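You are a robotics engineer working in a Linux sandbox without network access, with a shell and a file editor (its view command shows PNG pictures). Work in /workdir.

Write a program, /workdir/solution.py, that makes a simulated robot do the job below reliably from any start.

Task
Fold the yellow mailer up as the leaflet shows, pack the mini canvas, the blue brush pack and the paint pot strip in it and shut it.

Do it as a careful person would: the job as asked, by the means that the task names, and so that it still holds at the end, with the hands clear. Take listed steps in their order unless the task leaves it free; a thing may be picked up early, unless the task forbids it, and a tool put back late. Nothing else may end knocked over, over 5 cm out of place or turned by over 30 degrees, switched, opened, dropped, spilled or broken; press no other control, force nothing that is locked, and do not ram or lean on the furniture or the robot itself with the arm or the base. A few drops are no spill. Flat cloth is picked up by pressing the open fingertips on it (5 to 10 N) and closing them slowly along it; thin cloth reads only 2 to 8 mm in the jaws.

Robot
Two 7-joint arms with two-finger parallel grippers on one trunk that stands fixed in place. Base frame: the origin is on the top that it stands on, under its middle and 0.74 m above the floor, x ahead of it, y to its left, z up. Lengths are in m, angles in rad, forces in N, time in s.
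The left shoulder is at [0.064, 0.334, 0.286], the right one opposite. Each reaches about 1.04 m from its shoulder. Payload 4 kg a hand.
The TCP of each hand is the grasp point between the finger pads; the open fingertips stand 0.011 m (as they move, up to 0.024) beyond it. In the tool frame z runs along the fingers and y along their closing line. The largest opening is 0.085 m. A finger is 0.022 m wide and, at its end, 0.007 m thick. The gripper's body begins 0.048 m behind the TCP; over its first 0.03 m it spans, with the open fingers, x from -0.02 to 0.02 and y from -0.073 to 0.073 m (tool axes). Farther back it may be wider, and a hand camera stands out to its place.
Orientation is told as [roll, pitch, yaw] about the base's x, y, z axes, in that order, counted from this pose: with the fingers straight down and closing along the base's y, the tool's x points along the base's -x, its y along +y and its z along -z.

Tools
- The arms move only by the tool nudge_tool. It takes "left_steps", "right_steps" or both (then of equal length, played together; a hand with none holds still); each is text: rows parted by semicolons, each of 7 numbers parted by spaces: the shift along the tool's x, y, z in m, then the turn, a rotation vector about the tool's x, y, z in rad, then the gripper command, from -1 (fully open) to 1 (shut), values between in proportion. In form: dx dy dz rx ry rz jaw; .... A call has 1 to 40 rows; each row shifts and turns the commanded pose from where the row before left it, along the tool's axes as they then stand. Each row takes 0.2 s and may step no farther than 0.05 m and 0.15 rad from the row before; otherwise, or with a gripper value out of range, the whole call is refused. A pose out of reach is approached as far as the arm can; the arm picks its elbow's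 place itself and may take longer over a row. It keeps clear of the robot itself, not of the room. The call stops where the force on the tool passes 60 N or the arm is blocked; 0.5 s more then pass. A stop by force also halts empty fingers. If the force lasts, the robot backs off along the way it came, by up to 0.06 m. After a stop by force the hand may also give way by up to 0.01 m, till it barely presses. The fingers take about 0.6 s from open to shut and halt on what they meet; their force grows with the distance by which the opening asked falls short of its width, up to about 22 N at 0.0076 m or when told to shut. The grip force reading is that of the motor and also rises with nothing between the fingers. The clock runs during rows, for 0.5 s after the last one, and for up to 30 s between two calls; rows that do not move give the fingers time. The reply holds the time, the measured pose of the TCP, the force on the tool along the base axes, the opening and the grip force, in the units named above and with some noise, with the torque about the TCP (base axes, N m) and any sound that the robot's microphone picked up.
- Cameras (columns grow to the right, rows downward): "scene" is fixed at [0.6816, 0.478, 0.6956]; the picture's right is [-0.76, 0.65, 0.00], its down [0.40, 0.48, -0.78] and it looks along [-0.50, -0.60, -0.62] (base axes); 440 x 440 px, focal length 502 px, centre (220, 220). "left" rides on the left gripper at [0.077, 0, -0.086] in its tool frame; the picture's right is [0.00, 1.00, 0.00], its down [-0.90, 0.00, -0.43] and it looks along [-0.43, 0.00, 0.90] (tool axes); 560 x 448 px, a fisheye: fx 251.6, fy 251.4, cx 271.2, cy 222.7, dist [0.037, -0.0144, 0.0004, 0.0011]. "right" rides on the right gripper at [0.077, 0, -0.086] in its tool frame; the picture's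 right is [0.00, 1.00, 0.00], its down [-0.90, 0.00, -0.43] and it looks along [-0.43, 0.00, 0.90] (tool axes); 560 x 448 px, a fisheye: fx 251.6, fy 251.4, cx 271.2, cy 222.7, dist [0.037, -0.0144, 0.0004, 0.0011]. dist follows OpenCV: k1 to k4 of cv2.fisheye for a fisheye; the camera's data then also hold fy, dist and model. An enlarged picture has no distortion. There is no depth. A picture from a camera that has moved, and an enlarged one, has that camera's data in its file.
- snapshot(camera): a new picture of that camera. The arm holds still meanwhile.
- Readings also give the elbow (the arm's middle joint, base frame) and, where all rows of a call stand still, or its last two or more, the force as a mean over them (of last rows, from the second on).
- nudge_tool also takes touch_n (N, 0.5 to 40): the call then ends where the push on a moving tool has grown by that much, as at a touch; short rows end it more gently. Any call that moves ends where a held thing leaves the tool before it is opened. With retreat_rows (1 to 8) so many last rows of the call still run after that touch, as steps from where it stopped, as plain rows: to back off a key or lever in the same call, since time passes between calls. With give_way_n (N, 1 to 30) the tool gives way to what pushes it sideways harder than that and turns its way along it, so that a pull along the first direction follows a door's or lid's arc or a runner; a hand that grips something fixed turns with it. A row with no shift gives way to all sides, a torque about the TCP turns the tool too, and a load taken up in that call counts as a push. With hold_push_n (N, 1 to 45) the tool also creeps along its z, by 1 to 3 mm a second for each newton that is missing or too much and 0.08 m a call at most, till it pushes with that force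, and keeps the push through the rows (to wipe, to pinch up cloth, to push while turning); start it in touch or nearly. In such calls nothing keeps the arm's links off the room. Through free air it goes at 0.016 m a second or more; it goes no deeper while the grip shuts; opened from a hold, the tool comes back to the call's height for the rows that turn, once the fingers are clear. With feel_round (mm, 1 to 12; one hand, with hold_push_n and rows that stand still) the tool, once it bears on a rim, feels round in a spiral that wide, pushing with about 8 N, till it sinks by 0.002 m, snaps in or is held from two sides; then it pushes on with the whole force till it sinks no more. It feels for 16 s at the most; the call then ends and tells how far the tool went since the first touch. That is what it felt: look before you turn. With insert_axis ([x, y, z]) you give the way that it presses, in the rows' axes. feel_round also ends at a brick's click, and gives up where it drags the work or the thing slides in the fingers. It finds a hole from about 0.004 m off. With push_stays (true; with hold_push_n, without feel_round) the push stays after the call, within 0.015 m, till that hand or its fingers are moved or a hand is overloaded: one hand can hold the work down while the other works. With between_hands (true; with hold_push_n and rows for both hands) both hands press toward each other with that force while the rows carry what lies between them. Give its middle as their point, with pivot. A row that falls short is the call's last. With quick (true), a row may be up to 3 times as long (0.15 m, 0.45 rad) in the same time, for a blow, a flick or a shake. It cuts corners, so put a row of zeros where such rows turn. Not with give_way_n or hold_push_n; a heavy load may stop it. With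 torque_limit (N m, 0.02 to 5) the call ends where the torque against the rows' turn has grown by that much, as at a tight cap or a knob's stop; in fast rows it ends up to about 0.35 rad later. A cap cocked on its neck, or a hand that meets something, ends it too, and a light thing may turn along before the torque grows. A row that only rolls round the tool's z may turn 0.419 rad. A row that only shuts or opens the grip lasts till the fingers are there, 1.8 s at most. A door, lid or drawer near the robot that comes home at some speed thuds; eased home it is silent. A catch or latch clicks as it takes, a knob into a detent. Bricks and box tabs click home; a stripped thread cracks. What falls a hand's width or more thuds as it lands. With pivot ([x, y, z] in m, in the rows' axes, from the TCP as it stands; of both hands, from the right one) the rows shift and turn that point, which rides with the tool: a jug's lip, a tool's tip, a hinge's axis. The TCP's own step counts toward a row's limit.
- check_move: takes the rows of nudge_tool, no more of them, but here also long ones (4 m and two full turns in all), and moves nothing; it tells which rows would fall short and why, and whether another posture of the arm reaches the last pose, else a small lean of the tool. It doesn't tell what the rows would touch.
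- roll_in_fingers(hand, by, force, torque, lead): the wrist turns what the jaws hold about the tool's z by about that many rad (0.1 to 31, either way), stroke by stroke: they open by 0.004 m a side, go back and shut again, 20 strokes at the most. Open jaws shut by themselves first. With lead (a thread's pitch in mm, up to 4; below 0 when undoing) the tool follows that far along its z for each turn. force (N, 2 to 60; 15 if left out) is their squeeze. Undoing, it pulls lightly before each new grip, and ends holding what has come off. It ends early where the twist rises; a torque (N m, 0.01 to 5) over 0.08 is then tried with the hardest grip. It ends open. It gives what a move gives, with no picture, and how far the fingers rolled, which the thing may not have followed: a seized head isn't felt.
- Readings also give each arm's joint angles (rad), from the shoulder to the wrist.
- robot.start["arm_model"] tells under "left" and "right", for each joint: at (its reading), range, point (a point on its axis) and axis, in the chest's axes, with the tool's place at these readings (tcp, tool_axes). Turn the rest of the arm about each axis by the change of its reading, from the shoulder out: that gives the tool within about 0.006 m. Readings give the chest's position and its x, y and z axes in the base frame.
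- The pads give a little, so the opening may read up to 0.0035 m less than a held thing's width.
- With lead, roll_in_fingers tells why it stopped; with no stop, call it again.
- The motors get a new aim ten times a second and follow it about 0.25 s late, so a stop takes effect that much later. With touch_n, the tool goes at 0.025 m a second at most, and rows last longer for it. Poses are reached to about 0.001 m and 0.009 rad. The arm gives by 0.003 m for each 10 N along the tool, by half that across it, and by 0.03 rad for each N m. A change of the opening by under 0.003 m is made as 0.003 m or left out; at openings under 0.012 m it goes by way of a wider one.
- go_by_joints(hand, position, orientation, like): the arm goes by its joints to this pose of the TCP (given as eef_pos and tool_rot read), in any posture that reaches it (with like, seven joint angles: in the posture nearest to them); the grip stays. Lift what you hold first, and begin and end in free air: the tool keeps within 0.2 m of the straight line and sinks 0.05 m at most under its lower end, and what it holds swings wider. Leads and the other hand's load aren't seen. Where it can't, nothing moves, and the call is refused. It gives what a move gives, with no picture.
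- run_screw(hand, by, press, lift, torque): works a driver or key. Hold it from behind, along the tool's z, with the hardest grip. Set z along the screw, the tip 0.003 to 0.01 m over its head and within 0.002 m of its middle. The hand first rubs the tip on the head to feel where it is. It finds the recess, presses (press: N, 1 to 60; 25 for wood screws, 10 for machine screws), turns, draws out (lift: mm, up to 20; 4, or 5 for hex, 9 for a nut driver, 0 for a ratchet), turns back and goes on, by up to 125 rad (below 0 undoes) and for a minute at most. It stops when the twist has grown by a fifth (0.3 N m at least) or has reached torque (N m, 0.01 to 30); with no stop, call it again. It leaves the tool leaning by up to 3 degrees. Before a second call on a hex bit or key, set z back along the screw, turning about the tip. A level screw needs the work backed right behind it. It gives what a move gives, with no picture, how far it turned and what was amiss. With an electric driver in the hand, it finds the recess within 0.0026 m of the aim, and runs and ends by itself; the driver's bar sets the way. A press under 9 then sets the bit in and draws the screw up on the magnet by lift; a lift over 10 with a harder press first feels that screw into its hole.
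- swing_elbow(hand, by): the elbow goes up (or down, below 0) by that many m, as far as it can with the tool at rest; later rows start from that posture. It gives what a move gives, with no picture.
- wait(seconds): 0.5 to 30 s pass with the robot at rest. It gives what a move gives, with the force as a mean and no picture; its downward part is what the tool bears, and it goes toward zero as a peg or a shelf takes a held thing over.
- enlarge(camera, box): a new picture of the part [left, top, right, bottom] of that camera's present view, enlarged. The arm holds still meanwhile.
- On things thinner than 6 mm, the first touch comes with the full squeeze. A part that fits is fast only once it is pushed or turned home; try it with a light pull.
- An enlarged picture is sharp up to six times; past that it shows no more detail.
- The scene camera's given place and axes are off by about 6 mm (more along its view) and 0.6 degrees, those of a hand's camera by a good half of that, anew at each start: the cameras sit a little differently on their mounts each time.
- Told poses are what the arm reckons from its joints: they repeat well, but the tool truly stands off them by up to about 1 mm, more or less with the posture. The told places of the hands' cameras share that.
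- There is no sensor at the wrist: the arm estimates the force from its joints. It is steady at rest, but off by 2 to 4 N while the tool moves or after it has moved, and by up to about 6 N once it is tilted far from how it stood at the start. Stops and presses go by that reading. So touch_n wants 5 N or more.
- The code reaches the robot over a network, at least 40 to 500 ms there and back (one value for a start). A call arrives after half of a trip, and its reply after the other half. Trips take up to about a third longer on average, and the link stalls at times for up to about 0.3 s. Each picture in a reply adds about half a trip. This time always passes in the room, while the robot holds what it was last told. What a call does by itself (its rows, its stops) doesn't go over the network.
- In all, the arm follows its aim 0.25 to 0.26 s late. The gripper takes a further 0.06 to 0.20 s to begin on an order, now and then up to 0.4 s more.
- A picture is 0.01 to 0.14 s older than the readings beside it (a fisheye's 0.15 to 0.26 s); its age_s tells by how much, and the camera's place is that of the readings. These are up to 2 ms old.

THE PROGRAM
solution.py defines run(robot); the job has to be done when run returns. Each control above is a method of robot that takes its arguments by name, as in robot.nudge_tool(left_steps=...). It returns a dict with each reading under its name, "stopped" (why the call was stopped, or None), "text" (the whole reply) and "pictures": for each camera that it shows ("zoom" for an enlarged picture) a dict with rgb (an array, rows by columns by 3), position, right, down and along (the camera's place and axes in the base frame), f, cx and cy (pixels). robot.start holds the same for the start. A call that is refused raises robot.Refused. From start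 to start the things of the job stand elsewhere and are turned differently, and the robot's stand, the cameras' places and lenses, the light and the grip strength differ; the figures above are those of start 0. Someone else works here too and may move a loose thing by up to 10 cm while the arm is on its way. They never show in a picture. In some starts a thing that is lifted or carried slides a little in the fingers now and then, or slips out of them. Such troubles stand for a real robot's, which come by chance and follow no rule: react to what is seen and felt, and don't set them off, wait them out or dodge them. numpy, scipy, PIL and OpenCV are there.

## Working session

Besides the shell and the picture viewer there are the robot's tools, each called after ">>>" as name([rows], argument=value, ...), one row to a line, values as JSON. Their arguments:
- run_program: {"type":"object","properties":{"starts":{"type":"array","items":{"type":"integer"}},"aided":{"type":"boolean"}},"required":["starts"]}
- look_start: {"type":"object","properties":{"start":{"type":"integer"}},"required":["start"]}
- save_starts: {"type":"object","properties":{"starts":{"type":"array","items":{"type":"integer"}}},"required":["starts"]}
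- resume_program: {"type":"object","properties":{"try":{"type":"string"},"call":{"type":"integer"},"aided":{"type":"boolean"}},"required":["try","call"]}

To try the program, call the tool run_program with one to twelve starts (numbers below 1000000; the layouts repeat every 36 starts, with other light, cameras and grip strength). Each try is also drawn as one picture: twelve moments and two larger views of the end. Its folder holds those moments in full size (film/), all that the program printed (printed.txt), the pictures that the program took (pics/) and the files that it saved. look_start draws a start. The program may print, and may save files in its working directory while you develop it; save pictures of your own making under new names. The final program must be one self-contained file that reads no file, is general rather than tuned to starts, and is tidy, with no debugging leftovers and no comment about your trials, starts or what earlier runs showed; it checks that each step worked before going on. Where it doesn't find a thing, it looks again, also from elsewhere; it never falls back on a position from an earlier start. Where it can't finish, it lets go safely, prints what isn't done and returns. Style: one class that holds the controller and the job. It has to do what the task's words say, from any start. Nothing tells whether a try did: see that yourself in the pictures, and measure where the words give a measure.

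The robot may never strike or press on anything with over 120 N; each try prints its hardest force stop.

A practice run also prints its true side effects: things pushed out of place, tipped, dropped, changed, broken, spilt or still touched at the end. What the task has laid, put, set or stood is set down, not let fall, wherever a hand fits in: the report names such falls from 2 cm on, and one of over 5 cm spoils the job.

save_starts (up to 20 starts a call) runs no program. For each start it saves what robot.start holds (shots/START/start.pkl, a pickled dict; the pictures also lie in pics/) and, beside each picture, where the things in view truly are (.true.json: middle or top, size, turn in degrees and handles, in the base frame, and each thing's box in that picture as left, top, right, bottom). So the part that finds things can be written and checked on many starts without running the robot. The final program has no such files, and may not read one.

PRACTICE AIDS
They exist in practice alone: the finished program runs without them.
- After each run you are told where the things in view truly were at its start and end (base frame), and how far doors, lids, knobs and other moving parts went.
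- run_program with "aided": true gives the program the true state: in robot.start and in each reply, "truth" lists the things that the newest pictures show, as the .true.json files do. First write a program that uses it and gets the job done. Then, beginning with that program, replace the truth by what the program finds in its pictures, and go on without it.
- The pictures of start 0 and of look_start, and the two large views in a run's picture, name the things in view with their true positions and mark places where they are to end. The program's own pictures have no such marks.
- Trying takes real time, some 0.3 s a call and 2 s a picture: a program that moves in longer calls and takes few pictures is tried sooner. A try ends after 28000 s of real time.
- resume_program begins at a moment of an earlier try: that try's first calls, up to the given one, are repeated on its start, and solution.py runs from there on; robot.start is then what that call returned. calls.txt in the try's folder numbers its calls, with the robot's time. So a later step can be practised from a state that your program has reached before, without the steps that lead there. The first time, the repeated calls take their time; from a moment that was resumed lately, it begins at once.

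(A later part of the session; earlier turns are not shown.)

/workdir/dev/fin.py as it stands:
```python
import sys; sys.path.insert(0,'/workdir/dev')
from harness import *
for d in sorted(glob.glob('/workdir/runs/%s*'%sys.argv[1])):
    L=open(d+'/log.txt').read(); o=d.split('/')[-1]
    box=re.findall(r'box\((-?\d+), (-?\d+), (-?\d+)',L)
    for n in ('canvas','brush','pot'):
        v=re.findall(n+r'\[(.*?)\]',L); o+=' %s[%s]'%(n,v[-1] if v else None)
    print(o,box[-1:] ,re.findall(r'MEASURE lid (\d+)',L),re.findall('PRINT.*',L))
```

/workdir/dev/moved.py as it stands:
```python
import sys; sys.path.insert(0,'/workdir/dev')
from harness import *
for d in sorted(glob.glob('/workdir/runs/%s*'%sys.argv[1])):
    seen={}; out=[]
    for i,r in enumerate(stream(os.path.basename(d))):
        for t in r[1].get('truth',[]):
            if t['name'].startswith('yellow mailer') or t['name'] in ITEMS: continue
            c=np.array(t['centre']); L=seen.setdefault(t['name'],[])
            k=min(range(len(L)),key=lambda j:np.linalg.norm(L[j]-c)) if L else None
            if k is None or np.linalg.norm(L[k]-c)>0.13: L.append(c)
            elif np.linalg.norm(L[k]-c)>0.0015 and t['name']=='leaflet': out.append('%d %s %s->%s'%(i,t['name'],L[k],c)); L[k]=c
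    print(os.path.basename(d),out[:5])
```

```bash
cd /workdir; sed -n 880,1337p dev/job.py
```

```text
        def jaws(x, y, width):
            along = tilted(-out, -EZ, np.interp(x, [0.055, 0.095, 0.135], [25, 35, 50]))
            return self.at(x * out + (0.0665 + y + width / 2) * EY + 0.145 * EZ, along, EZ, width)

        self.approach(hand, jaws(0.135, 0.022, 0.02), 0.215)
        angles = np.arange(0, 136, 15)
        behind = np.interp(angles, [0, 90, 135], [0.008, 0.003, -0.008]) - 0.043 * np.sin(angles * DEG)
        widths = np.interp(angles, [0, 60], [0.02, 0.07])
        beside = 0.094 + 0.043 * np.cos(angles * DEG)
        self.move(hand, [jaws(*values) for values in zip(beside, behind, widths)], step=0.012)
        self.move(hand, [jaws(0.055, 0.0015 - w + gap, w)
                         for w, gap in ((0.06, 0.023), (0.045, 0.014), (0.028, 0.005), (0.018, 0), (0.011, 0))])
        self.call('wait', seconds=3)
        self.move(hand, [jaws(0.055, -0.025, 0.04), jaws(0.055, -0.05, 0.07), jaws(0.055, -0.074, OPEN),
                         jaws(0.135, -0.074, OPEN)], step=0.02)

    def hold_rim(self):
        """Sets both fingertips on the outer edge of a side wall, clear of the lid's way."""
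        self.approach('left', self.at([0.1085, -0.01, 0.083], tilted(-EZ, -EX, 30), EX, 0.06))
        self.press('left', 16)

    def crease_tuck(self):
        """Bends the lid back and the tuck flap forward at once; takes hold of the flap again if it has let go."""
        if self.aim['right'][2] > 0:
            self.hold_tuck(-1, (self.angles['lid'], self.angles['tuck']))
        path = [self.tuck_pinch(-1, *angles) for angles in np.linspace((-1, 0), (-58, 112), 11)]
        self.move('right', path[1:])
        self.call('wait', seconds=2)
        self.move('right', path[9:4:-1])
        self.grip('right', 0.04)
        self.shift('right', -0.06 * self.aim['right'][1][:, 2])
        self.expect({'lid': -29, 'tuck': 57}, 8)

    def on_corner(self, lid, tuck, gap=0.0):
        """The jaws astride the lid's front edge: one fingertip on the tuck flap, the other on the lid."""
        width, lean = 0.055, 15
        depth = min(0.045, (width * np.cos((lid - lean) * DEG) - 0.002) / np.sin(tuck * DEG))
        point, flap = self.on_tuck(lid, tuck, -0.01, depth)
        tips = point + (HALF + gap) * np.cross(flap, EX) + width / 2 * tilted(EY, EZ, lean)
        return self.at(tips, tilted(-EZ, EY, lean), -EX, width)

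    def on_lid(self, lid, reach, lean):
        """The open jaws with the rear fingertip on the lid, this far from its crease."""
        point = LID_CREASE - 0.01 * EX + reach * tilted(EZ, -EY, lid) + HALF * tilted(EY, EZ, lid)
        return self.at(point - OPEN / 2 * tilted(EY, EZ, lean), tilted(-EZ, EY, lean), -EX, OPEN)

    def tuck_in(self):
        self.approach('right', self.on_corner(-29, 57, gap=0.02), 0.30)
        knots = np.array([(-29, 57), (0, 65), (28, 78), (38, 95), (44, 109), (54, 112), (64, 111), (72, 108)])
        self.move('right', [self.on_corner(*angles) for a, b in zip(knots, knots[1:])
                            for angles in np.linspace(a, b, 6)[1:]], step=0.008)
        self.move('right', [self.on_lid(*values) for values in np.linspace((73, 0.07, 10), (76, 0.08, 0), 5)])
        self.move('right', [self.on_lid(lid, 0.09, 0) for lid in range(77, 90, 4)], step=0.008)
        self.press('right', 6)
        self.call('wait', seconds=10)
        self.expect({'tuck': 90}, 2)

    def shut(self):
        self.bring(self.dock)
        for side in (-1, 1):
            self.withdraw(HAND[side])
            self.hold_tuck(-side)
            self.crease(HAND[side], ('wing', side), lambda: self.fold_wing(side), 85, 97)
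            if side < 0:
                self.grip('left', 0.06)
        self.hold_rim()
        self.crease('right', 'tuck', self.crease_tuck, 30, 57)
        self.crease('right', 'lid', self.tuck_in, 82)
        self.both(self.withdraw)
        self.call('wait', seconds=3)
        if self.measure('lid', 90) < 82:
            raise RuntimeError('the lid has come open again')

    # ---- handling the items ----

    def obstacles(self, name):
        """Points of all that a hand must keep off, but for this item; a sill may stand out from the wall."""
        wall, sill = (grid((min(self.wall, 0.66) - out, 0), (0, 0.9), 0.02)[0] for out in (0.02, 0.085))
        pillars = [pillar + 0.056 * tilted(EX, EY, a)[:2] for pillar in PILLARS for a in range(0, 360, 20)]
        ground = np.vstack([self.cells[::2, ::2][self.tall[::2, ::2]], wall, *pillars])
        columns = [lifted(ground, z) for z in np.arange(0, 0.28, 0.03)]
        card = spots(self.place, self.angles, [0.3, 0.65, 1])
        others = [placed(place, lifted(grid((0, 0), np.array(ITEMS[other][:2]) / 2, 0.0065), 0.01).reshape(-1, 3))
                  for other, place in self.items.items() if other != name]
        return cKDTree(np.vstack([*columns, lifted(sill, 0.02), lifted(sill, 0.05), card[card[:, 2] > 0.01], *others]))

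    @staticmethod
    def intrusion(pose, obstacles, load=0.0):
        """How far the hand, and a load of this length, would reach into the obstacles."""
        p, axes, width = pose
        tips = [(x, y * (width / 2 + 0.004), 0.008, 0.008) for x in (-0.006, 0.006) for y in (-1, 1)]
        balls = np.vstack([HULL, *tips, *[(x * load / 2, 0, 0.008, 0.02) for x in (-1, 1) if load]])
        gaps, _ = obstacles.query(p + (balls[:, :3] * [1, 1, -1] + EZ * tip_reach(width)) @ axes.T)
        return np.maximum(0, balls[:, 3] + 0.008 - gaps).sum()

    def awkwardness(self, hand, pose, obstacles):
        """Grows as the pose nears the arm's limits, other things or the unseen room behind the robot."""
        wrist, other = pose[0] - WRIST * pose[1][:, 2], HAND[-SIDE[hand]]
        stretch = np.linalg.norm(wrist - SHOULDER[hand])
        straight = (stretch ** 2 + FOREARM ** 2 - UPPER_ARM ** 2) / (2 * FOREARM * stretch)
        bent_back = unit(wrist - SHOULDER[hand]) @ pose[1][:, 2] - straight
        crowding = 0.2 - min(np.linalg.norm((pose[0] - point)[:2]) for point in (SHOULDER[other], self.aim[other][0]))
        _, bearing, _, yaw, *_ = self.polar(hand, pose)
        return (100 * max(0, 0.275 - stretch, stretch - 0.63, crowding) + 15 * max(0, bent_back + 0.05)
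                + 200 * (self.intrusion(pose, obstacles) + max(0, -0.02 - wrist[0]))
                + 0.1 * abs(yaw) + 5 * max(0, abs(yaw) - 2.4) + max(0, abs(bearing) - 1.4))

    def carry_way(self, name, hand, pose, obstacles):
        """A low way round the obstacles to above the pose, best over the table; else a high one near the shoulder."""
        ends = raised(self.aim[hand], LOW), raised(pose, LOW)
        allowed = max(self.intrusion(end, obstacles, ITEMS[name][0]) for end in ends) + 0.001
        ways = [[ends[0]] + self.swing(hand, *ends, bulge) for bulge in (0, -0.06, 0.06, -0.12, 0.12, 0.2)]
        for way in sorted(ways, key=lambda way: max(self.edge - 0.04, *(step[0][0] for step in way))):
            if all(self.intrusion(step, obstacles, ITEMS[name][0]) < allowed for step in way):
                return way
        top = [raised(end, HIGH + 0.03) for end in ends]
        return [top[0], *self.swing(hand, *top, -0.2), ends[1]]

    def choose(self, plans):
        """The first of these (hand, way, ...) that its arm can follow."""
        for hand, way, *rest in plans:
            if self.reaches(hand, way):
                return (hand, way, *rest)
        raise RuntimeError('no hand reaches there')

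    def level(self, place):
        """The height at which an item lies there: in the box on those packed before it, else on the table."""
        x, y, _ = np.r_[place[:2] - self.place[:2], 0] @ turn(EZ * self.place[2])
        return self.stack if abs(x) < 0.1 and abs(y) < 0.065 else 0.0

    @staticmethod
    def grasp(name, place, way, lean, skew, base=0.0):
        """A grip across the item, the camera toward one of its ends; on the strip it takes two pots."""
        width = ITEMS[name][1]
        axes = turn(EZ * (place[2] + way + skew * DEG)) @ tool_axes(tilted(-EZ, EX, lean), EX)
        tips = placed(place, [0.0145 * (name == 'paint pot strip'), 0, base + 0.003 + FINGER * abs(np.sin(lean * DEG))])
        opening = width + (0.016 if base else 0.03) + abs(skew) * 0.0005
        return tips - tip_reach(width) * axes[:, 2], axes, min(opening, OPEN)

    def plan_grasp(self, name):
        """The hand, the way and the style of grip for an item; the arm on its side leans away if none is in reach."""
        def best(count):
            return self.choose((hand, self.descent(hand, pose, HIGH), style)
                               for _, hand, pose, style in sorted(candidates, key=first)[:count])

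        obstacles, candidates, base = self.obstacles(name), [], self.level(self.items[name])
        leans, skews = ((0,), (0,)) if base else ((0, -15, 15, 25, 35, 45), (0, -20, 20, -28, 28))
        for hand, way, lean, skew in itertools.product(SIDE, (0, np.pi), leans, skews):
            pose, style = self.grasp(name, self.items[name], way, lean, skew, base), (way, lean, skew)
            cost = self.awkwardness(hand, pose, obstacles) + any((lean, skew)) + abs(lean) / 30 + abs(skew) / 15
            candidates.append((cost + 3 * self.missed.count((hand, style)), hand, pose, style))
        with contextlib.suppress(RuntimeError):
            return best(10)
        side = 1 if self.items[name][1] > 0 else -1
        self.hover(HAND[side], 0.42, side * 0.72)
        return best(len(candidates))

    def look_in_box(self, name, hand):
        picture, = (picture for picture in self.locate() if picture['camera'] == hand)
        sure, place = self.find(name, picture, self.place, 0.05, self.stack)
        if sure > 0.97 and self.level(place):
            self.items[name] = place

    def search_item(self, name):
        """Looks for an item that is not where it was: in the box, then over the table from several places."""
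        self.items.pop(name, None)
        if self.stack:
            self.both(self.park)
            self.hover('right', *placed(self.place, [0, -0.04, 0])[:2])
            self.look_in_box(name, 'right')
        for stations in ([(0.2, 0.62, 0), (0.36, 0.17, 0)], [(0.35, 0.68, 60), (0.45, 0.35, -40), (0.25, 0.1, -60)]):
            if name not in self.items:
                self.both(self.park)
                self.find_item(name, self.views(stations))
        if name not in self.items:
            raise RuntimeError('the %s was not found' % name)

    def account(self, pictures):
        """Notes where the items are seen and looks for those whose place is not known."""
        for name in ITEMS:
            self.find_item(name, pictures)
            if name not in self.items:
                self.search_item(name)

    def pick(self, name):
        """Takes an item up; returns the hand, its hold on the item at the origin, and whether it leans or is askew."""
        for _ in range(10):
            if name not in self.items:
                self.search_item(name)
            self.both(self.park)
            hand, way, style = self.plan_grasp(name)
            self.missed.append((hand, style))
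            base = self.level(self.items[name])
            self.travel(hand, raised(way[-1], 0.15 if base else 0.12), HIGH)
            before, picture = self.items.pop(name), self.snapshot(hand)
            sure, place, base = max(((*self.find(name, picture, before, 0.12, height), height)
                                     for height in ([base] if base else [0, 2 * HALF])), key=first)
            place[2] = before[2] + wrap(2 * (place[2] - before[2])) / 2
            if sure > 0.93:
                self.items[name] = place
            if name not in self.items or np.linalg.norm((place - before) * [1, 1, 0.1]) > 0.025:
                self.missed.pop()
                continue
            pose = self.grasp(name, place, *style, base)
            self.move(hand, [raised(pose, 0.12), raised(pose, pose[0][2] + 0.022)])
            if not self.move(hand, [pose], step=0.005, touch_n=10):
                self.grip(hand, 0)
                if self.holds(hand, name):
                    self.shift(hand, EZ * 0.02, step=0.01)
                if self.holds(hand, name):
                    del self.items[name], self.missed[:]
                    hold = moved((pose[0] - EZ * base, pose[1], 0), place + [0, 0, style[2] * DEG], np.zeros(3))
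                    return hand, hold, any(style[1:])
                self.grip(hand, pose[2])
        raise RuntimeError('the %s could not be picked up' % name)

    def holds(self, hand, name):
        return -0.006 < self.pose(hand)[2] - ITEMS[name][1] < 0.012

    def set_down(self, hand, name, pose, gap):
        self.move(hand, [raised(pose, pose[0][2] + 0.03), raised(pose, pose[0][2] + 0.012)], step=0.03)
        self.shift(hand, -EZ * 0.018, step=0.004, touch_n=6)
        held = self.holds(hand, name)
        self.grip(hand, ITEMS[name][1] + gap)
        self.rise(hand, 0.15)
        return held

    def plan_spot(self, name, hand, hold):
        """A bare spot outside the working zone from which the item can be taken by an upright hand."""
        obstacles, candidates = self.obstacles(name), []
        others = self.footprint([self.corners(*item) for item in self.items.items()], 0.03)
        room = cv2.distanceTransform(np.uint8(self.free & ~self.zone & ~others), cv2.DIST_L2, 5) * CELL
        spine = [[x * (ITEMS[name][0] - ITEMS[name][1]) / 2, 0, 0] for x in (-1, 0, 1)]
        for centre in self.cells[::4, ::4][room[::4, ::4] > ITEMS[name][1] / 2 + 0.015]:
            for yaw in np.arange(0, 360, 45) * DEG:
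                place = np.r_[centre, yaw]
                spare = sample(room, self.pixels(placed(place, spine))[None]).min() - ITEMS[name][1] / 2
                if spare > 0.015 and centre[0] > 0.12:
                    distance = np.linalg.norm(centre - self.aim[hand][0][:2])
                    candidates.append((2 * distance + 3 * (distance < 0.06) + 30 * max(0, 0.04 - spare), place))
        rated, plans = [], []
        for cost, place in sorted(candidates, key=first)[:1500]:
            later = min(self.awkwardness(taker, self.grasp(name, place, way, 0, 0), obstacles)
                        for taker in SIDE for way in (0, np.pi))
            rated.append((cost + later + self.awkwardness(hand, moved(hold, np.zeros(3), place), obstacles), place))
        for cost, place in sorted(rated, key=first)[:60]:
            pose = moved(hold, np.zeros(3), place)
            way = self.carry_way(name, hand, pose, obstacles)
            plans.append((cost + 6 * way[0][0][2], hand, way + [pose, raised(pose, HIGH)], place))
        return self.choose(plan[1:] for plan in sorted(plans, key=first))

    def put_aside(self, name, hand, hold):
        _, way, place = self.plan_spot(name, hand, hold)
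        self.move(hand, way[:-2])
        if self.holds(hand, name) and self.set_down(hand, name, way[-2], 0.025):
            self.items[name] = place

    def put_in(self, name, hand, hold):
        """Carries the item round the lid into the box; tells whether it was set down there and lies well."""
        def in_box():
            yaw = self.place[2] + np.arctan2(camera[1], camera[0]) - np.arctan2(hold[1][1, 0], hold[1][0, 0])
            middle = np.r_[placed(self.place, [0, -0.002, 0])[:2], yaw]
            return moved((hold[0] + EZ * self.stack, *hold[1:]), np.zeros(3), middle)

        self.locate()
        frame, inside = turn(EZ * self.place[2]), self.level(self.aim[hand][0])
        end = np.sign(self.aim[hand][1][:, 0] @ frame[:, 0]) if inside else -SIDE[hand]
        camera = -EY if name == 'mini canvas' else end * EX
        if not inside:
            x, y, _ = (self.aim[hand][0] - in_box()[0]) @ frame
            via = [np.copysign(0.27, x), -0.01, 0] if y > -0.1 else [np.clip(x, -0.2, 0.2), -0.17, 0]
            via = (np.r_[placed(self.place, via)[:2], LOW], *in_box()[1:])
            self.move(hand, self.carry_way(name, hand, via, self.obstacles(name)))
            self.locate()
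            if not self.holds(hand, name):
                return False
            self.move(hand, [raised(via, 0.13), raised(in_box(), 0.13)])
        gentle = self.holds(hand, name) and self.set_down(hand, name, in_box(), 0.008)
        self.rise(hand, 0.15)
        self.look_in_box(name, hand)
        if name not in self.items:
            self.retrieve()
        return gentle and self.packed(name)

    def retrieve(self):
        """Feels over each side wall for an item that has come to lean on it, and lays that on the table."""
        for side, hand in HAND.items():
            self.bring(self.dock)
            self.approach(hand, (*self.at([side * 0.1, -0.008, 0.081], -EZ, -side * EX)[:2], 0.07), 0.22)
            self.grip(hand, 0)
            if self.pose(hand)[2] > 0.01:
                self.move(hand, [self.at([side * x, -0.008, 0.17], -EZ, -side * EX) for x in (0.1, 0.25)], step=0.03)
                self.shift(hand, -EZ * 0.165, step=0.005, touch_n=8)
            self.grip(hand, 0.07)

    def packed(self, name):
        """Whether the item was seen to lie square in the middle of the box, where the lid's flaps pass it."""
        if name not in self.items:
            return False
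        x, y, yaw = (self.items[name] - self.place) @ turn(EZ * self.place[2])
        skew = wrap(2 * yaw + np.pi * (name == 'mini canvas')) / 2
        return abs(x) < 0.008 and abs(y + 0.002) < 0.01 and abs(skew) < 10 * DEG

    def stow(self, name):
        """Takes an item into the box, or first to a handier spot; tells whether it is packed."""
        hand, hold, awry = self.pick(name)
        return self.put_aside(name, hand, hold) if awry else self.put_in(name, hand, hold)

    def attempt(self, action):
        """Runs a handling step; where it is stopped, frees the hands so that it can be begun anew."""
        try:
            return action()
        except RuntimeError as trouble:
            print('Trying again: %s.' % trouble)
            self.let_go()
            self.both(self.unwind)

    def pack(self):
        self.bring(self.dock)
        self.zone = self.footprint(rims(self.place, self.angles), 0.12)
        self.stack = 2 * HALF
        for name, size in ITEMS.items():
            if not any(self.attempt(lambda: self.stow(name)) for _ in range(8)):
                raise RuntimeError('the %s could not be packed' % name)
            del self.items[name]
            self.stack += size[2]

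    # ---- bringing the flat mailer to the working place ----

    def drag(self, goal):
        """Presses on the flat card and drags it, stroke by stroke; it follows by a good half of each."""
        for _ in range(10):
            way = goal[:2] - self.place[:2]
            if np.linalg.norm(way) < 0.012:
                return
            stroke = np.r_[way * min(1.7, 0.12 / np.linalg.norm(way)), 0]
            points = placed(self.place, [[0, y, 0.008] for y in np.arange(-0.08, 0.2, 0.02)]) - 0.2 * stroke
            tips = points[np.argmin(abs(points[:, 0] + stroke[0] / 2 - 0.25))]
            hand = 'left' if tips[1] + stroke[1] / 2 < 0 else 'right'
            self.park(HAND[-SIDE[hand]])
            self.approach(hand, (tips + EZ * tip_reach(0), tool_axes(-EZ, EX), 0.0))
            self.press(hand, 10)
            self.shift(hand, stroke, step=0.015, hold_push_n=10)
            self.place = self.place + 0.55 * stroke
            self.rise(hand, 0.20)
            self.locate()
        raise RuntimeError('the flat mailer could not be dragged to its place')

    def plan_sites(self):
        """Where the walls and ears are folded, the back wall is raised, the last side is rolled and the box is packed.

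        The first three are one place unless a tall thing on the left leaves the leaning hand too little room. Then the
        first stays in that arm's reach and the second keeps the rising lid off the right shoulder.
        """
        x, y = self.stands.T
        room = y[(abs(x - 0.4) < 0.1) & (y > 0)].min(initial=1)
        ahead = min(0.38, self.edge - 0.02, self.wall - 0.27)
        self.sites = np.array([[ahead, np.clip(room - 0.435, -0.275, -0.14), np.pi / 2],
                               [ahead, np.clip(room - 0.435, -0.195, -0.14), np.pi / 2],
                               [ahead - 0.03, np.clip(room - 0.56, -0.36, -0.14), np.pi / 2]])
        self.dock = np.array([min(0.30, self.edge - 0.07), -0.24, np.pi / 2])

    def handle(self):
        """Whether the lid points away (1) or not (-1), the side of the back ear to turn the mailer by, and the hand."""
        lid = 1 if np.sin(self.place[2]) < 0 else -1
        side = 1 if lid > 0 or np.cos(self.place[2]) > 0 else -1
        return lid, side, HAND[-lid * side]

    def plan_route(self):
        """The places that the flat mailer goes through, the last being where it is folded, its lid toward the robot.

        If it has to turn far, it turns about its middle, giving way to what stands round it and to the arm's limits.
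        """
        site = self.sites[0]
        if abs(wrap(self.place[2] - site[2])) < 40 * DEG:
            return [self.place, np.r_[site[:2], self.place[2]], site]
        lid, side, hand = self.handle()
        pillars = np.linalg.norm(self.cells[:, :, None] - PILLARS, axis=-1).min(-1) < 0.046
        room = cv2.distanceTransform(np.uint8(~self.tall & ~pillars), cv2.DIST_L2, 5) * CELL
        route, wrist = [self.place], [side * 0.24, 0.095 + 0.1 * lid, 0]
        aim = last = np.array([min(0.33, self.edge - 0.09), site[1] + 0.08])
        middles = grid(aim, 0.101, CELL).reshape(-1, 2)
        for yaw in np.linspace(wrap(self.place[2]), site[2], 31):
            places = middles + placed([0, 0, yaw], [0, -0.097, 0])[:2]
            rim = np.vstack(rims([0, 0, yaw], self.angles))[::3, :2]
            gap = sample(room, self.pixels((places[:, None] + rim).reshape(-1, 2)).reshape(len(places), -1, 2)).min(1)
            stretch = np.linalg.norm(places + (placed([0, 0, yaw], wrist) - SHOULDER[hand])[:2], axis=1)
            best = np.argmin(np.linalg.norm(middles - aim, axis=1) + 40 * np.sum((middles - last) ** 2, 1)
                             + 6 * np.maximum(0, 0.02 - gap) + 5 * np.maximum(0, 0.275 - stretch))
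            route.append(np.r_[places[best], yaw])
            last, wrist = middles[best], [side * 0.1, 0.1, 0]
        return route + [site]

    def clear(self, whole):
        """Moves the items off the flat mailer's route, or off its first leg; returns the route."""
        def swept(route):
            places = np.vstack([np.linspace(a, b, 8) for a, b in zip(route, route[1:])])
            return [rim for place in places for rim in rims(place, self.angles)]

        for _ in range(10):
            self.both(self.withdraw)
            self.account(self.locate()[:2])
            route = self.plan_route()
            hands = [placed(site, lifted(RECTANGLE * [0.31, 0.04], 0)) for site in self.sites[:2]]
            self.zone = self.footprint(swept(route + list(self.sites)) + hands, 0.02)
            needed = self.zone if whole else self.footprint(swept(route[:2]), 0.02)
            names = [name for name in ITEMS if (self.footprint([self.corners(name, self.items[name])]) & needed).any()]
            if not names:
                return route
            self.attempt(lambda: self.put_aside(names[0], *self.pick(names[0])[:2]))
        raise RuntimeError('the working place could not be cleared')

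    def turn_round(self, route):
        """Folds a back ear up and turns the flat mailer by it."""
        lid, side, hand = self.handle()
        other = HAND[-SIDE[hand]]
        self.withdraw(hand)
        self.hold_floor(other, -side * 0.035, 0.038, lid * EY)
        self.crease(hand, ('back ear', side), lambda: self.fold_back_ear(side, hand, -18 * lid), 75)
        self.park(other)
        self.slide(hand, [side * 0.0998, 0.10, 0.03], lid * EY, route[-1], route[2:-1])

    # ---- the job ----

    def fold(self):
        self.survey()
        self.plan_sites()
        for whole in (False, True):
            route = self.clear(whole)
            self.drag(route[1])
        if len(route) > 3:
            self.turn_round(route)
        self.fold_tray()

    def let_go(self):
        """Sets down what a hand still carries, opens both hands and takes them up."""
        for hand in SIDE:
            with contextlib.suppress(RuntimeError, self.robot.Refused):
                self.resync(hand)
                if self.aim[hand][2] == 0 and self.pose(hand)[2] > 0.02:
                    self.shift(hand, -EZ * self.aim[hand][0][2], step=0.01, touch_n=6)
                self.grip(hand, min(self.pose(hand)[2] + 0.02, OPEN))
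                self.rise(hand, HIGH)

    def work(self):
        steps = {'folding the mailer': self.fold, 'packing the three things': self.pack, 'shutting it': self.shut}
        for k, step in enumerate(steps.values()):
            try:
                step()
            except (RuntimeError, ValueError, self.robot.Refused) as trouble:
                self.let_go()
                print('Not done: %s (%s).' % (', '.join(list(steps)[k:]), trouble))
                return


def run(robot):
    Packer(robot).work()
```

```bash
cd /workdir; cat dev/s.sh dev/f.sh dev/harness.py dev/state.py dev/pic.py; ls runs | tail -15; bash dev/s.sh 075_start270
```

```text
#!/bin/bash
# s.sh run-prefix : summary (only notable lines)
for d in /workdir/runs/$1*; do echo "== $d"; python3 - $d/log.txt ${2:-40} <<'P'
import sys,re
out=[];last=''
for l in open(sys.argv[1]):
    l=l.rstrip()
    m=re.match(r'(\d+) (\d+) ',l)
    if m: last=m.group(1)
    if l.startswith('FIT'):
        v=re.search(r'\[(.*?)\]',l); e=[abs(float(x)) for x in v.group(1).split()]
        big=[x for x in re.findall(r'(\w+) (-?\d+)/(-?\d+)',l) if abs(int(x[1])-int(x[2]))>9]
        if (max(e[:2])>2.8 or e[2]>1.2 or big) and max(e)<80: out.append(last+' '+l)
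    elif l.startswith('MEAS'):
        m=re.search(r' (-?\d+) true (\S+)',l)
        if m.group(2)!='None' and (abs(float(m.group(1))-float(m.group(2)))>6 or float(m.group(1))<25): out.append(last+' '+l)
    elif l.startswith('FIND'):
        m=re.search(r'(\d\.\d\d) \[.*?\] \[(.*?)\]',l)
        if m and float(m.group(1))>0.97 and max(abs(float(x)) for x in m.group(2).split())>9: out.append(last+' '+l)
    elif re.match(r'CHOSE|PRINT|DONE|real|\w*Error|harness\.|robot\.|\w*Refused',l): out.append(last+' '+re.sub(r'3\.14\d+|array|np.float64','',l))
    elif 'STOP' in l and 'set_down' not in l and not ('rise' in l and 'left the tool' in l) or ('out of reach' in l and 'swing_elbow' not in l) or 'thud' in l: out.append(l)
print('\n'.join(x[:170] for x in out[-int(sys.argv[2]):]))
P
done
f(){ grep -v -e "snapshot$" -e "enlarge$" /workdir/runs/$1/log.txt | awk -v a=$2 -v b=$3 '/^[0-9]/{n=$1} n>=a && n<=b' | cut -c1-${4:-170}; }
import sys, pickle, os, re, time, traceback
sys.path.insert(0,'/workdir/dev')
if os.environ.get('JOB'): sys.path.insert(0,'/workdir/dev/'+os.environ['JOB'])
import numpy as np
from job import *
import job
np.set_printoptions(precision=4,suppress=True,linewidth=200)
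NAME={'front':'front wall','back':'back wall','lid':'lid','tuck':'tuck flap'}
for sd,w in ((1,'right'),(-1,'left')):
    NAME.update({('front ear',sd):w+' front ear',('back ear',sd):w+' back ear',('outer',sd):w+' outer wall',('top',sd):w+' wall top',('inner',sd):w+' inner wall',('wing',sd):w+' lid wing'})
KEEP=('aim','clicks','mounts','place','angles','slack','items','free','tall','zone','edge','stack','sites','dock','wall','stands')
def short(n): return ''.join(w[0] for w in NAME[n].split())
import cv2, glob
def pack_reply(r):
    r=dict(r)
    if 'pictures' in r: r['pictures']={k:dict(p,rgb=cv2.imencode('.png',np.asarray(p['rgb'],np.uint8))[1]) for k,p in r['pictures'].items()}
    return r
def unpack_reply(r):
    r=dict(r)
    if 'pictures' in r: r['pictures']={k:dict(p,rgb=cv2.imdecode(p['rgb'],1)) for k,p in r['pictures'].items()}
    return r
def stream(run):
    f=open(sorted(glob.glob('/workdir/runs/%s*'%run))[0]+'/replies.pkl','rb'); out=[]
    while True:
        try: out.append(pickle.load(f))
        except EOFError: return out
class Ended(BaseException): pass
class Tape:
    """Records replies; replays the first n of an earlier run."""
    def __init__(s,robot,run=None,n=0):
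        s.robot=robot; s.rec=stream(run) if run else None; s.n=n; s.i=0
        s.Refused=robot.Refused if robot else KeyError
        s.start=unpack_reply(s.rec[0][1]) if run else robot.start
        s.f=open('replies.pkl','wb') if robot else None
        s.put('start',pack_reply(s.start))
    def put(s,*x):
        if s.f: pickle.dump(x,s.f); s.f.flush()
    def __getattr__(s,name):
        def f(**k):
            if s.i<s.n:
                if s.i+1>=len(s.rec): raise Ended()
                s.i+=1; nm,r=s.rec[s.i][:2]
                if nm!=name: raise Ended('replay differs at %d: %s, was %s'%(s.i,name,nm))
                s.put(*s.rec[s.i]); return unpack_reply(r)
            if not s.robot: raise Ended()
            r=getattr(s.robot,name)(**k); s.i+=1; s.put(name,pack_reply(r),k); return r
        return f
class Dev(Packer):
    cheat=False
    def __init__(s,robot,run=None,n=0):
        robot=Tape(robot,run,n)
        s.T={}; s.seen={}; s.f=open('log.txt','w'); s.n=0; s.t0=time.time(); s.rec=[]; s.states={}
        job.print=lambda *a: s.log('PRINT',*a)
        super().__init__(robot); s.take(robot.start)
    def log(s,*a): print(*a,file=s.f,flush=True)
    def take(s,r):
        if 'truth' in r:
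            s.seen={t['name'].replace('yellow mailer ',''):t for t in r['truth']}; s.T.update(s.seen)
    def where(s,k=2):
        fr=sys._getframe(2); names=[]
        while fr and fr.f_code.co_name!='run':
            if fr.f_code.co_name not in ('move','shift','call','<lambda>','<listcomp>','<genexpr>','locate','snapshot','travel','work','go','crease'): names.append(fr.f_code.co_name)
            fr=fr.f_back
        return '<'.join(names[:k])
    def call(s,name,**k):
        q0={h:s.state[h+'_joint angles'] for h in SIDE}
        r=super().call(name,**k); s.take(r); s.n+=1
        o='%d %.0f %s'%(s.n,s.state['t'],s.where()); A=turn(EZ*s.place[2])
        for h in ('left','right'):
            if h+'_steps' in k and name=='nudge_tool':
                p,R,w=s.pose(h); a=sys._getframe(1).f_locals.get('part',[s.aim[h]])[-1]
                tip=A.T@(p+R[:,2]*tip_reach(w)-[*s.place[:2],0])
                o+=' %s tip%s e%s F%s w%.1f'%(h[0].upper(),np.round(tip*1000).astype(int),np.round(A.T@(p-a[0])*1000).astype(int),np.round(A.T@r[h+'_contact_force']).astype(int),w*1000)
        if name!='nudge_tool': o+=' '+name
        if name in ('swing_elbow','go_by_joints'): o+=' %s %s -> %s'%(k['hand'],np.round(q0[k['hand']],1),np.round(r[k['hand']+'_joint angles'],1))
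        if r.get('stopped'): o+=' STOP '+r['stopped'][:110]
        ex=[l[:200] for l in r['text'].split('\n') if not l.startswith(('t:','left_','right_','left joints','right joints','chest','stop')) and l.strip()]
        if ex and name not in('snapshot','enlarge'): o+=' '+str(ex)
        An={''.join(w[0] for w in n.split()):round(t['now']) for n,t in s.seen.items() if 'now' in t}
        old=getattr(s,'A',{}); ch={n:v for n,v in An.items() if abs(v-old.get(n,0))>=2}; s.A={**old,**ch}
        if ch: o+=' '+' '.join('%s=%d'%kv for kv in ch.items())
        m=s.seen.get('yellow mailer'); mm=m and (round(m['centre'][0]*1000),round(m['centre'][1]*1000),round(m['yaw']),m['tilt'])
        if mm and mm!=getattr(s,'mm',None): o+=' box%s'%(mm,); s.mm=mm
        for n in ITEMS:
            t=s.seen.get(n); v=t and np.array([*(np.array(t['centre'])*1000),t['yaw'],t['tilt']]).round().astype(int)
            if t and (not hasattr(s,n) or abs(v-getattr(s,n)).max()>2): o+=' %s%s'%(n.split()[1],v); setattr(s,n,v)
        s.log(re.sub(' +',' ',o).replace('[ ','['))
        return r
    def truth(s):
        m=s.T.get('yellow mailer')
        if not m: return None,{}
        pl=np.r_[m['centre'][:2],m['yaw']*DEG]
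        f=s.seen.get('front wall') or s.seen.get('back wall')
        return pl,{n:s.T[t]['now'] for n,t in NAME.items() if t in s.T}
    def fit(s,pictures,cameras=()):
        before=dict(place=s.place,angles=dict(s.angles),slack=dict(s.slack),mounts=dict(s.mounts))
        k=super().fit(pictures,cameras); pl,an=s.truth()
        if pl is not None:
            e=(s.place-pl); e=np.r_[e[:2]@turn(EZ*pl[2])[:2,:2]*1000,wrap(e[2])/DEG]
            s.log('FIT',s.where(3),k,np.round(e,1),' '.join('%s %d/%d'%(short(n),round(s.angles[n]),round(an[n])) for n in an if abs(an[n]-s.angles[n])>3))
            if s.cheat: s.place=pl; s.angles={**s.angles,**{n:v for n,v in an.items() if n in s.slack}}
        else: s.log('FIT',s.where(3),k,np.round(s.place*[1000,1000,1/DEG],1),' '.join('%s %d'%(short(n),round(s.angles[n])) for n in s.slack if s.slack[n]>1))
        return k
    def measure(s,name,expected):
        s.costs=[]; a=super().measure(name,expected); s.log('MEASURE',name,round(a),'true',s.T.get(NAME[name],{}).get('now'),[int(c-min(s.costs)) for c in s.costs]); return a
    def mismatch(s,*a):
        c=super().mismatch(*a); s.costs.append(c); return c
    def find(s,name,picture,centre,half,base=0.0):
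        l,p=super().find(name,picture,centre,half,base); t=s.T.get(name)
        if l>0.8: s.log('FIND',name,'%.2f'%l,np.round(p*[1000,1000,1/DEG]),t and np.round(np.r_[(p[:2]-t['centre'][:2])*1000,(p[2]/DEG-t['yaw']+90)%180-90]))
        return l,p
    def choose(s,c):
        r=super().choose(c); s.log('CHOSE',r[0],np.round(r[1][-1][0],3),r[2:],'n',len(r[1]),'top %.2f'%max(p[0][2] for p in r[1])); return r
    def let_go(s):
        s.log('LETGO',traceback.format_exc()[-700:]); super().let_go()
    def go(s,f=None):
        try: (f or s.work)(); s.log('DONE')
        except (Exception,Ended) as e: s.log('FAILED',traceback.format_exc()[-900:])
        s.log('real',round(time.time()-s.t0))
    def load(s,run,n):
        d=pickle.load(open('/workdir/dev/states/%s_%d.pkl'%(run,n),'rb'))
        for a in KEEP: setattr(s,a,d.get(a,getattr(s,a)))
        s.robot.start=dict(s.robot.start,pictures=d['pictures']); s.n=n; s.T=d['T']
        s.take(s.state)
        if s.dock is None and s.edge: s.plan_sites()
    def angs(s,*names):
        s.log('   ANG',' '.join('%s=%.1f'%(short(n),s.T[NAME[n]]['now']) for n in names if NAME[n] in s.T))
import sys,os; sys.path.insert(0,'/workdir/dev')
from harness import *
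run=sys.argv[1]; ns=[int(a) for a in sys.argv[2:]]
os.makedirs("/tmp/rep"+run,exist_ok=True); os.chdir("/tmp/rep"+run)
class D(Dev):
    def call(s,name,**k):
        if s.n in ns:
            pickle.dump(dict({a:getattr(s,a,None) for a in KEEP},T=s.T,pictures=s.robot.start['pictures']),open('/workdir/dev/states/%s_%d.pkl'%(run,s.n),'wb'))
        return super().call(name,**k)
s=D(None,run,max(ns)); s.cheat='truth' in s.robot.start and not os.environ.get('NOCHEAT'); s.go()
os.system('tail -4 log.txt')
import sys; sys.path.insert(0,'/workdir/dev')
from harness import *
from PIL import Image
st=stream(sys.argv[1]); ims=[]
for n in sys.argv[2:]:
    r=unpack_reply(st[int(n)][1]); ims+=[p['rgb'] for p in r['pictures'].values()]
H=max(i.shape[0] for i in ims)
Image.fromarray(np.hstack([np.pad(i,((0,H-i.shape[0]),(0,0),(0,0))) for i in ims])).save('/tmp/m.png')
072_start209
073_start209
074_start209
075_start245
075_start249
075_start253
075_start256
075_start257
075_start258
075_start262
075_start264
075_start266
075_start270
075_start273
075_start284
== /workdir/runs/075_start270
33 FIND blue brush pack 0.99 [ 276. -521.  157.] [10. 33.  2.]
74 FIND blue brush pack 0.99 [ 275. -522.  157.] [ 9. 32.  2.]
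77 CHOSE right [0.267 0.183 0.027] ((, 0, 0),) n 27 top 0.32
84 CHOSE right [0.2  0.18 0.32] (([0.2   , 0.195 , 4.7124]),) n 18 top 0.32
96 FIND blue brush pack 1.00 [ 275. -522.  157.] [ 9. 32.  2.]
321 CHOSE left [0.023 0.19  0.026] ((, 35, 0),) n 52 top 0.32
329 CHOSE left [0.312 0.107 0.32 ] (([0.32 , 0.115, 3.927]),) n 43 top 0.32
339 CHOSE right [0.32  0.115 0.023] ((, 0, 0),) n 25 top 0.32
348 CHOSE left [0.312 0.105 0.023] ((, 0, 0),) n 22 top 0.32
388 PRINT Trying again: the mini canvas was not found.
388 RuntimeError: the mini canvas was not found
425 PRINT Trying again: the mini canvas was not found.
425 RuntimeError: the mini canvas was not found
462 PRINT Trying again: the mini canvas was not found.
462 RuntimeError: the mini canvas was not found
499 PRINT Trying again: the mini canvas was not found.
499 RuntimeError: the mini canvas was not found
536 PRINT Trying again: the mini canvas was not found.
536 RuntimeError: the mini canvas was not found
571 PRINT Trying again: the mini canvas was not found.
571 RuntimeError: the mini canvas was not found
606 PRINT Trying again: the mini canvas was not found.
606 RuntimeError: the mini canvas was not found
608 RuntimeError: the mini canvas could not be packed
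610 PRINT Not done: packing the three things, shutting it (the mini canvas could not be packed).
610 DONE
610 real 2009
```

```bash
cd /workdir; python dev/fin.py 075; python dev/moved.py 075; grep leant runs/075*/log.txt | head
```

```text
075_start245 canvas[300 -238 11 -180 0] brush[300 -239 27 90 0] pot[299 -239 44 91 0] [('296', '-241', '91')] ['91', '91'] ['PRINT Trying the fold again: the left hand was stopped in row 6 (left hand): the force on the tool passed its limit at 60 N (the readings are from after the stop); the commanded pose is now the measured one.']
075_start249 canvas[299 -239 11 180 0] brush[301 -239 27 90 0] pot[304 -238 44 90 0] [('299', '-240', '90')] ['89', '87'] []
075_start253 canvas[287 -241 11 179 0] brush[287 -239 27 -91 0] pot[287 -239 44 -91 0] [('287', '-243', '89')] ['88', '86'] []
075_start256 canvas[302 -238 11 -178 0] brush[300 -239 27 91 0] pot[299 -240 44 92 0] [('298', '-241', '91')] ['89', '88'] []
075_start257 canvas[120 634 8 90 0] brush[221 527 8 21 0] pot[280 696 9 45 0] [('379', '-141', '90')] [] ['PRINT Not done: folding the mailer, packing the three things, shutting it (the fold front does not stay).']
075_start258 canvas[476 266 8 163 0] brush[95 701 8 -152 0] pot[182 596 9 -135 0] [('320', '-175', '89')] [] ['PRINT Trying the fold again: the left hand was stopped in row 2 (right hand): the force on the tool passed its limit at 60 N (the readings are from after the stop); the commanded pose is now the measured one.', "PRINT Not done: folding the mailer, packing the three things, shutting it (the fold ('outer', 1) does not stay)."]
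075_start262 canvas[297 -239 11 1 0] brush[296 -237 27 91 0] pot[297 -239 44 91 0] [('295', '-241', '91')] ['92', '92'] []
075_start264 canvas[280 -239 11 0 0] brush[285 -237 27 90 0] pot[283 -238 44 90 0] [('283', '-241', '91')] ['90', '92'] []
075_start266 canvas[295 -241 11 0 0] brush[300 -241 27 -90 0] pot[297 -239 44 91 0] [('297', '-240', '90')] ['90', '88'] []
075_start270 canvas[313 107 27 -134 90] brush[266 -554 8 155 0] pot[296 166 13 -155 82] [('300', '-239', '90')] [] ['PRINT Trying again: the mini canvas was not found.', 'PRINT Trying again: the mini canvas was not found.', 'PRINT Trying again: the mini canvas was not found.', 'PRINT Trying again: the mini canvas was not found.', 'PRINT Trying again: the mini canvas was not found.', 'PRINT Trying again: the mini canvas was not found.', 'PRINT Trying again: the mini canvas was not found.', 'PRINT Not done: packing the three things, shutting it (the mini canvas could not be packed).']
075_start273 canvas[298 -240 11 0 0] brush[291 -235 27 -90 0] pot[292 -241 44 89 0] [('289', '-239', '89')] ['91', '91'] []
075_start284 canvas[298 -243 11 0 0] brush[300 -242 27 90 0] pot[297 -239 44 -91 0] [('298', '-243', '91')] ['91', '92'] []
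075_start245 []
075_start249 []
075_start253 []
075_start256 []
075_start257 []
075_start258 []
075_start262 []
075_start264 []
075_start266 []
075_start270 []
075_start273 []
075_start284 []
```

```bash
cd /workdir; . dev/f.sh; f 075_start270 77 90 220; echo ...; f 075_start270 316 362 220; ls runs/075_start270 runs/075_start270/film
```

```text
77 186 reaches<choose check_move ['every row is in reach']
CHOSE right [0.267 0.183 0.027] ((3.141592653589793, 0, 0),) n 27 top 0.32
78 193 pick<attempt R tip[340 40 100] e[1 -1 0] F[0 -1 0] w57.1
FIND paint pot strip 1.32 [282. 182. 167.] [1. 1. 0.]
80 196 pick<attempt R tip[342 38 30] e[1 -2 1] F[1 -1 1] w57.1
81 198 pick<attempt R tip[341 39 7] e[1 -2 0] F[1 -1 1] w57.1
82 199 grip<pick R tip[341 39 3] e[1 -2 0] F[1 -2 0] w25.8
83 201 pick<attempt R tip[341 39 23] e[0 -1 0] F[2 -1 0] w25.8 pot[281 182 29 167 1]
84 201 reaches<choose check_move ['every row is in reach']
CHOSE right [0.2  0.18 0.32] (array([0.2   , 0.195 , 4.7124]),) n 18 top 0.32
85 208 put_aside<attempt R tip[349 106 46] e[0 -2 0] F[0 -1 1] w25.8 pot[201 194 52 -90 1]
86 209 set_down<put_aside R tip[350 106 15] e[0 -1 0] F[0 0 1] w25.8 pot[201 194 21 -90 1]
87 211 set_down<put_aside R tip[350 106 3] e[1 -1 6] F[0 -1 2] w25.8 STOP stopped in row 5 (right hand): the force on the tool changed by as much as was asked; the commanded pose now l pot[200 194 9 -90 1]
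88 212 grip<set_down R tip[350 106 6] e[0 0 0] F[1 -1 2] w52.4
89 214 rise<set_down R tip[350 106 130] e[0 0 1] F[1 0 0] w52.4
90 215 rise<hover R tip[350 105 299] e[1 -1 0] F[1 -1 0] w52.4
...
318 678 hover<park L tip[760 -46 309] e[1 0 0] F[1 1 -1] w85.0
319 680 rise<hover R tip[-1 -63 297] e[0 0 0] F[0 -1 0] w40.1
320 685 hover<park R tip[-281 -51 309] e[0 -1 0] F[3 -1 1] w85.0
321 685 reaches<choose check_move ['every row is in reach']
CHOSE left [0.023 0.19  0.026] ((3.141592653589793, 35, 0),) n 52 top 0.32
322 694 pick<stow L tip[442 180 311] e[1 2 1] F[0 1 -1] w85.0
323 698 pick<stow L tip[433 287 112] e[1 3 1] F[-1 2 -2] w85.0
FIND mini canvas 1.35 [ 13. 200. 310.] [-1.  0.  1.]
325 701 pick<stow L tip[435 289 40] e[1 3 1] F[0 -1 -2] w85.0
326 702 pick<stow L tip[435 289 18] e[1 3 1] F[-1 0 -2] w85.0
327 704 grip<pick L tip[439 292 11] e[1 3 2] F[-2 0 -2] w54.1
328 706 pick<stow L tip[439 292 31] e[1 3 1] F[0 1 -2] w54.1 canvas[12 199 28 -50 0]
329 706 reaches<choose check_move ['every row is in reach']
CHOSE left [0.312 0.107 0.32 ] (array([0.32 , 0.115, 3.927]),) n 43 top 0.32
330 722 put_aside<stow L tip[361 -6 53] e[0 3 0] F[2 0 -2] w54.1 canvas[306 120 50 -141 5] pot[267 168 9 -84 0]
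331 724 put_aside<stow L tip[355 -14 54] e[1 4 1] F[2 0 -2] w54.1 canvas[315 114 51 -135 0]
332 725 set_down<put_aside L tip[355 -16 27] e[1 2 5] F[2 -2 15] w54.1 canvas[316 114 24 -135 4]
333 726 set_down<put_aside L tip[354 -15 21] e[0 3 18] F[2 1 -1] w54.4 STOP stopped in row 4 (left hand): the force on the tool changed by as much as was asked; the commanded pose now li canvas[315 113 20 -136 15]
334 728 grip<set_down L tip[351 -11 28] e[0 0 1] F[2 1 -1] w78.9 canvas[315 109 19 -137 20]
335 730 rise<set_down L tip[352 -11 140] e[0 1 1] F[2 1 -1] w78.9
336 732 rise<hover L tip[353 -10 308] e[1 2 -1] F[1 1 -1] w78.9
337 738 hover<park L tip[759 -46 309] e[-1 0 0] F[1 0 -1] w84.7
338 742 unwind<hover go_by_joints left [0.4 0.1 1.2 1.7 -0.1 1.3 0.8] -> [-0.6 0.1 -0.1 1.7 0. 1.3 0.6]
339 742 reaches<choose check_move ['every row is in reach']
CHOSE right [0.32  0.115 0.023] ((3.141592653589793, 0, 0),) n 25 top 0.32
340 749 pick<stow R tip[353 -18 109] e[-1 0 0] F[2 -1 1] w85.0
FIND mini canvas 1.17 [312. 105. 226.] [-4. -4.  3.]
342 752 pick<stow R tip[344 -10 34] e[0 0 0] F[2 0 1] w85.0
343 754 pick<stow R tip[346 -9 16] e[1 1 4] F[2 0 9] w85.0
344 755 grip<pick R tip[345 -10 2] e[1 -1 3] F[2 -2 6] w16.0 canvas[313 107 27 -134 90] pot[310 149 13 -132 82]
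345 757 grip<pick R tip[344 -10 15] e[0 -1 2] F[2 -1 0] w84.7 pot[296 166 13 -155 82]
346 760 rise<hover R tip[344 -10 309] e[0 0 1] F[0 0 0] w84.7
347 765 hover<park R tip[-281 -48 310] e[0 3 1] F[1 -2 0] w84.7
348 765 reaches<choose check_move ['every row is in reach']
CHOSE left [0.312 0.105 0.023] ((3.141592653589793, 0, 0),) n 22 top 0.32
349 771 pick<stow L tip[344 -10 110] e[0 0 1] F[1 -1 -1] w84.7
351 775 rise<hover L tip[345 -10 310] e[1 0 1] F[1 1 -1] w84.7
352 779 hover<park L tip[759 -47 310] e[0 -1 1] F[0 0 -1] w84.7
353 782 hover<search_item R tip[0 -39 307] e[0 1 -2] F[1 -1 0] w84.7
FIT look_in_box<search_item<pick 543 [ 0.2 -0.4 -0. ] 
357 788 hover<park R tip[-282 -50 308] e[-1 0 -1] F[1 0 1] w84.7
358 790 hover<views L tip[859 101 308] e[1 1 0] F[1 0 -2] w84.7
360 797 hover<views L tip[409 -59 308] e[1 1 -1] F[0 0 -1] w84.7
361 799 unwind<hover go_by_joints left [0. 0.1 -0.5 1.7 0.1 1.3 -0.5] -> [0.3 0.1 -0.2 1.7 0. 1.3 -0.5]
runs/075_start270:
calls.txt
film
film.png
log.txt
pics
printed.txt
replies.pkl
solution.py

runs/075_start270/film:
00_0s.png
01_50s.png
02_113s.png
03_162s.png
04_241s.png
05_357s.png
06_493s.png
07_678s.png
08_949s.png
09_1109s.png
10_1301s.png
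11_1509s.png
```

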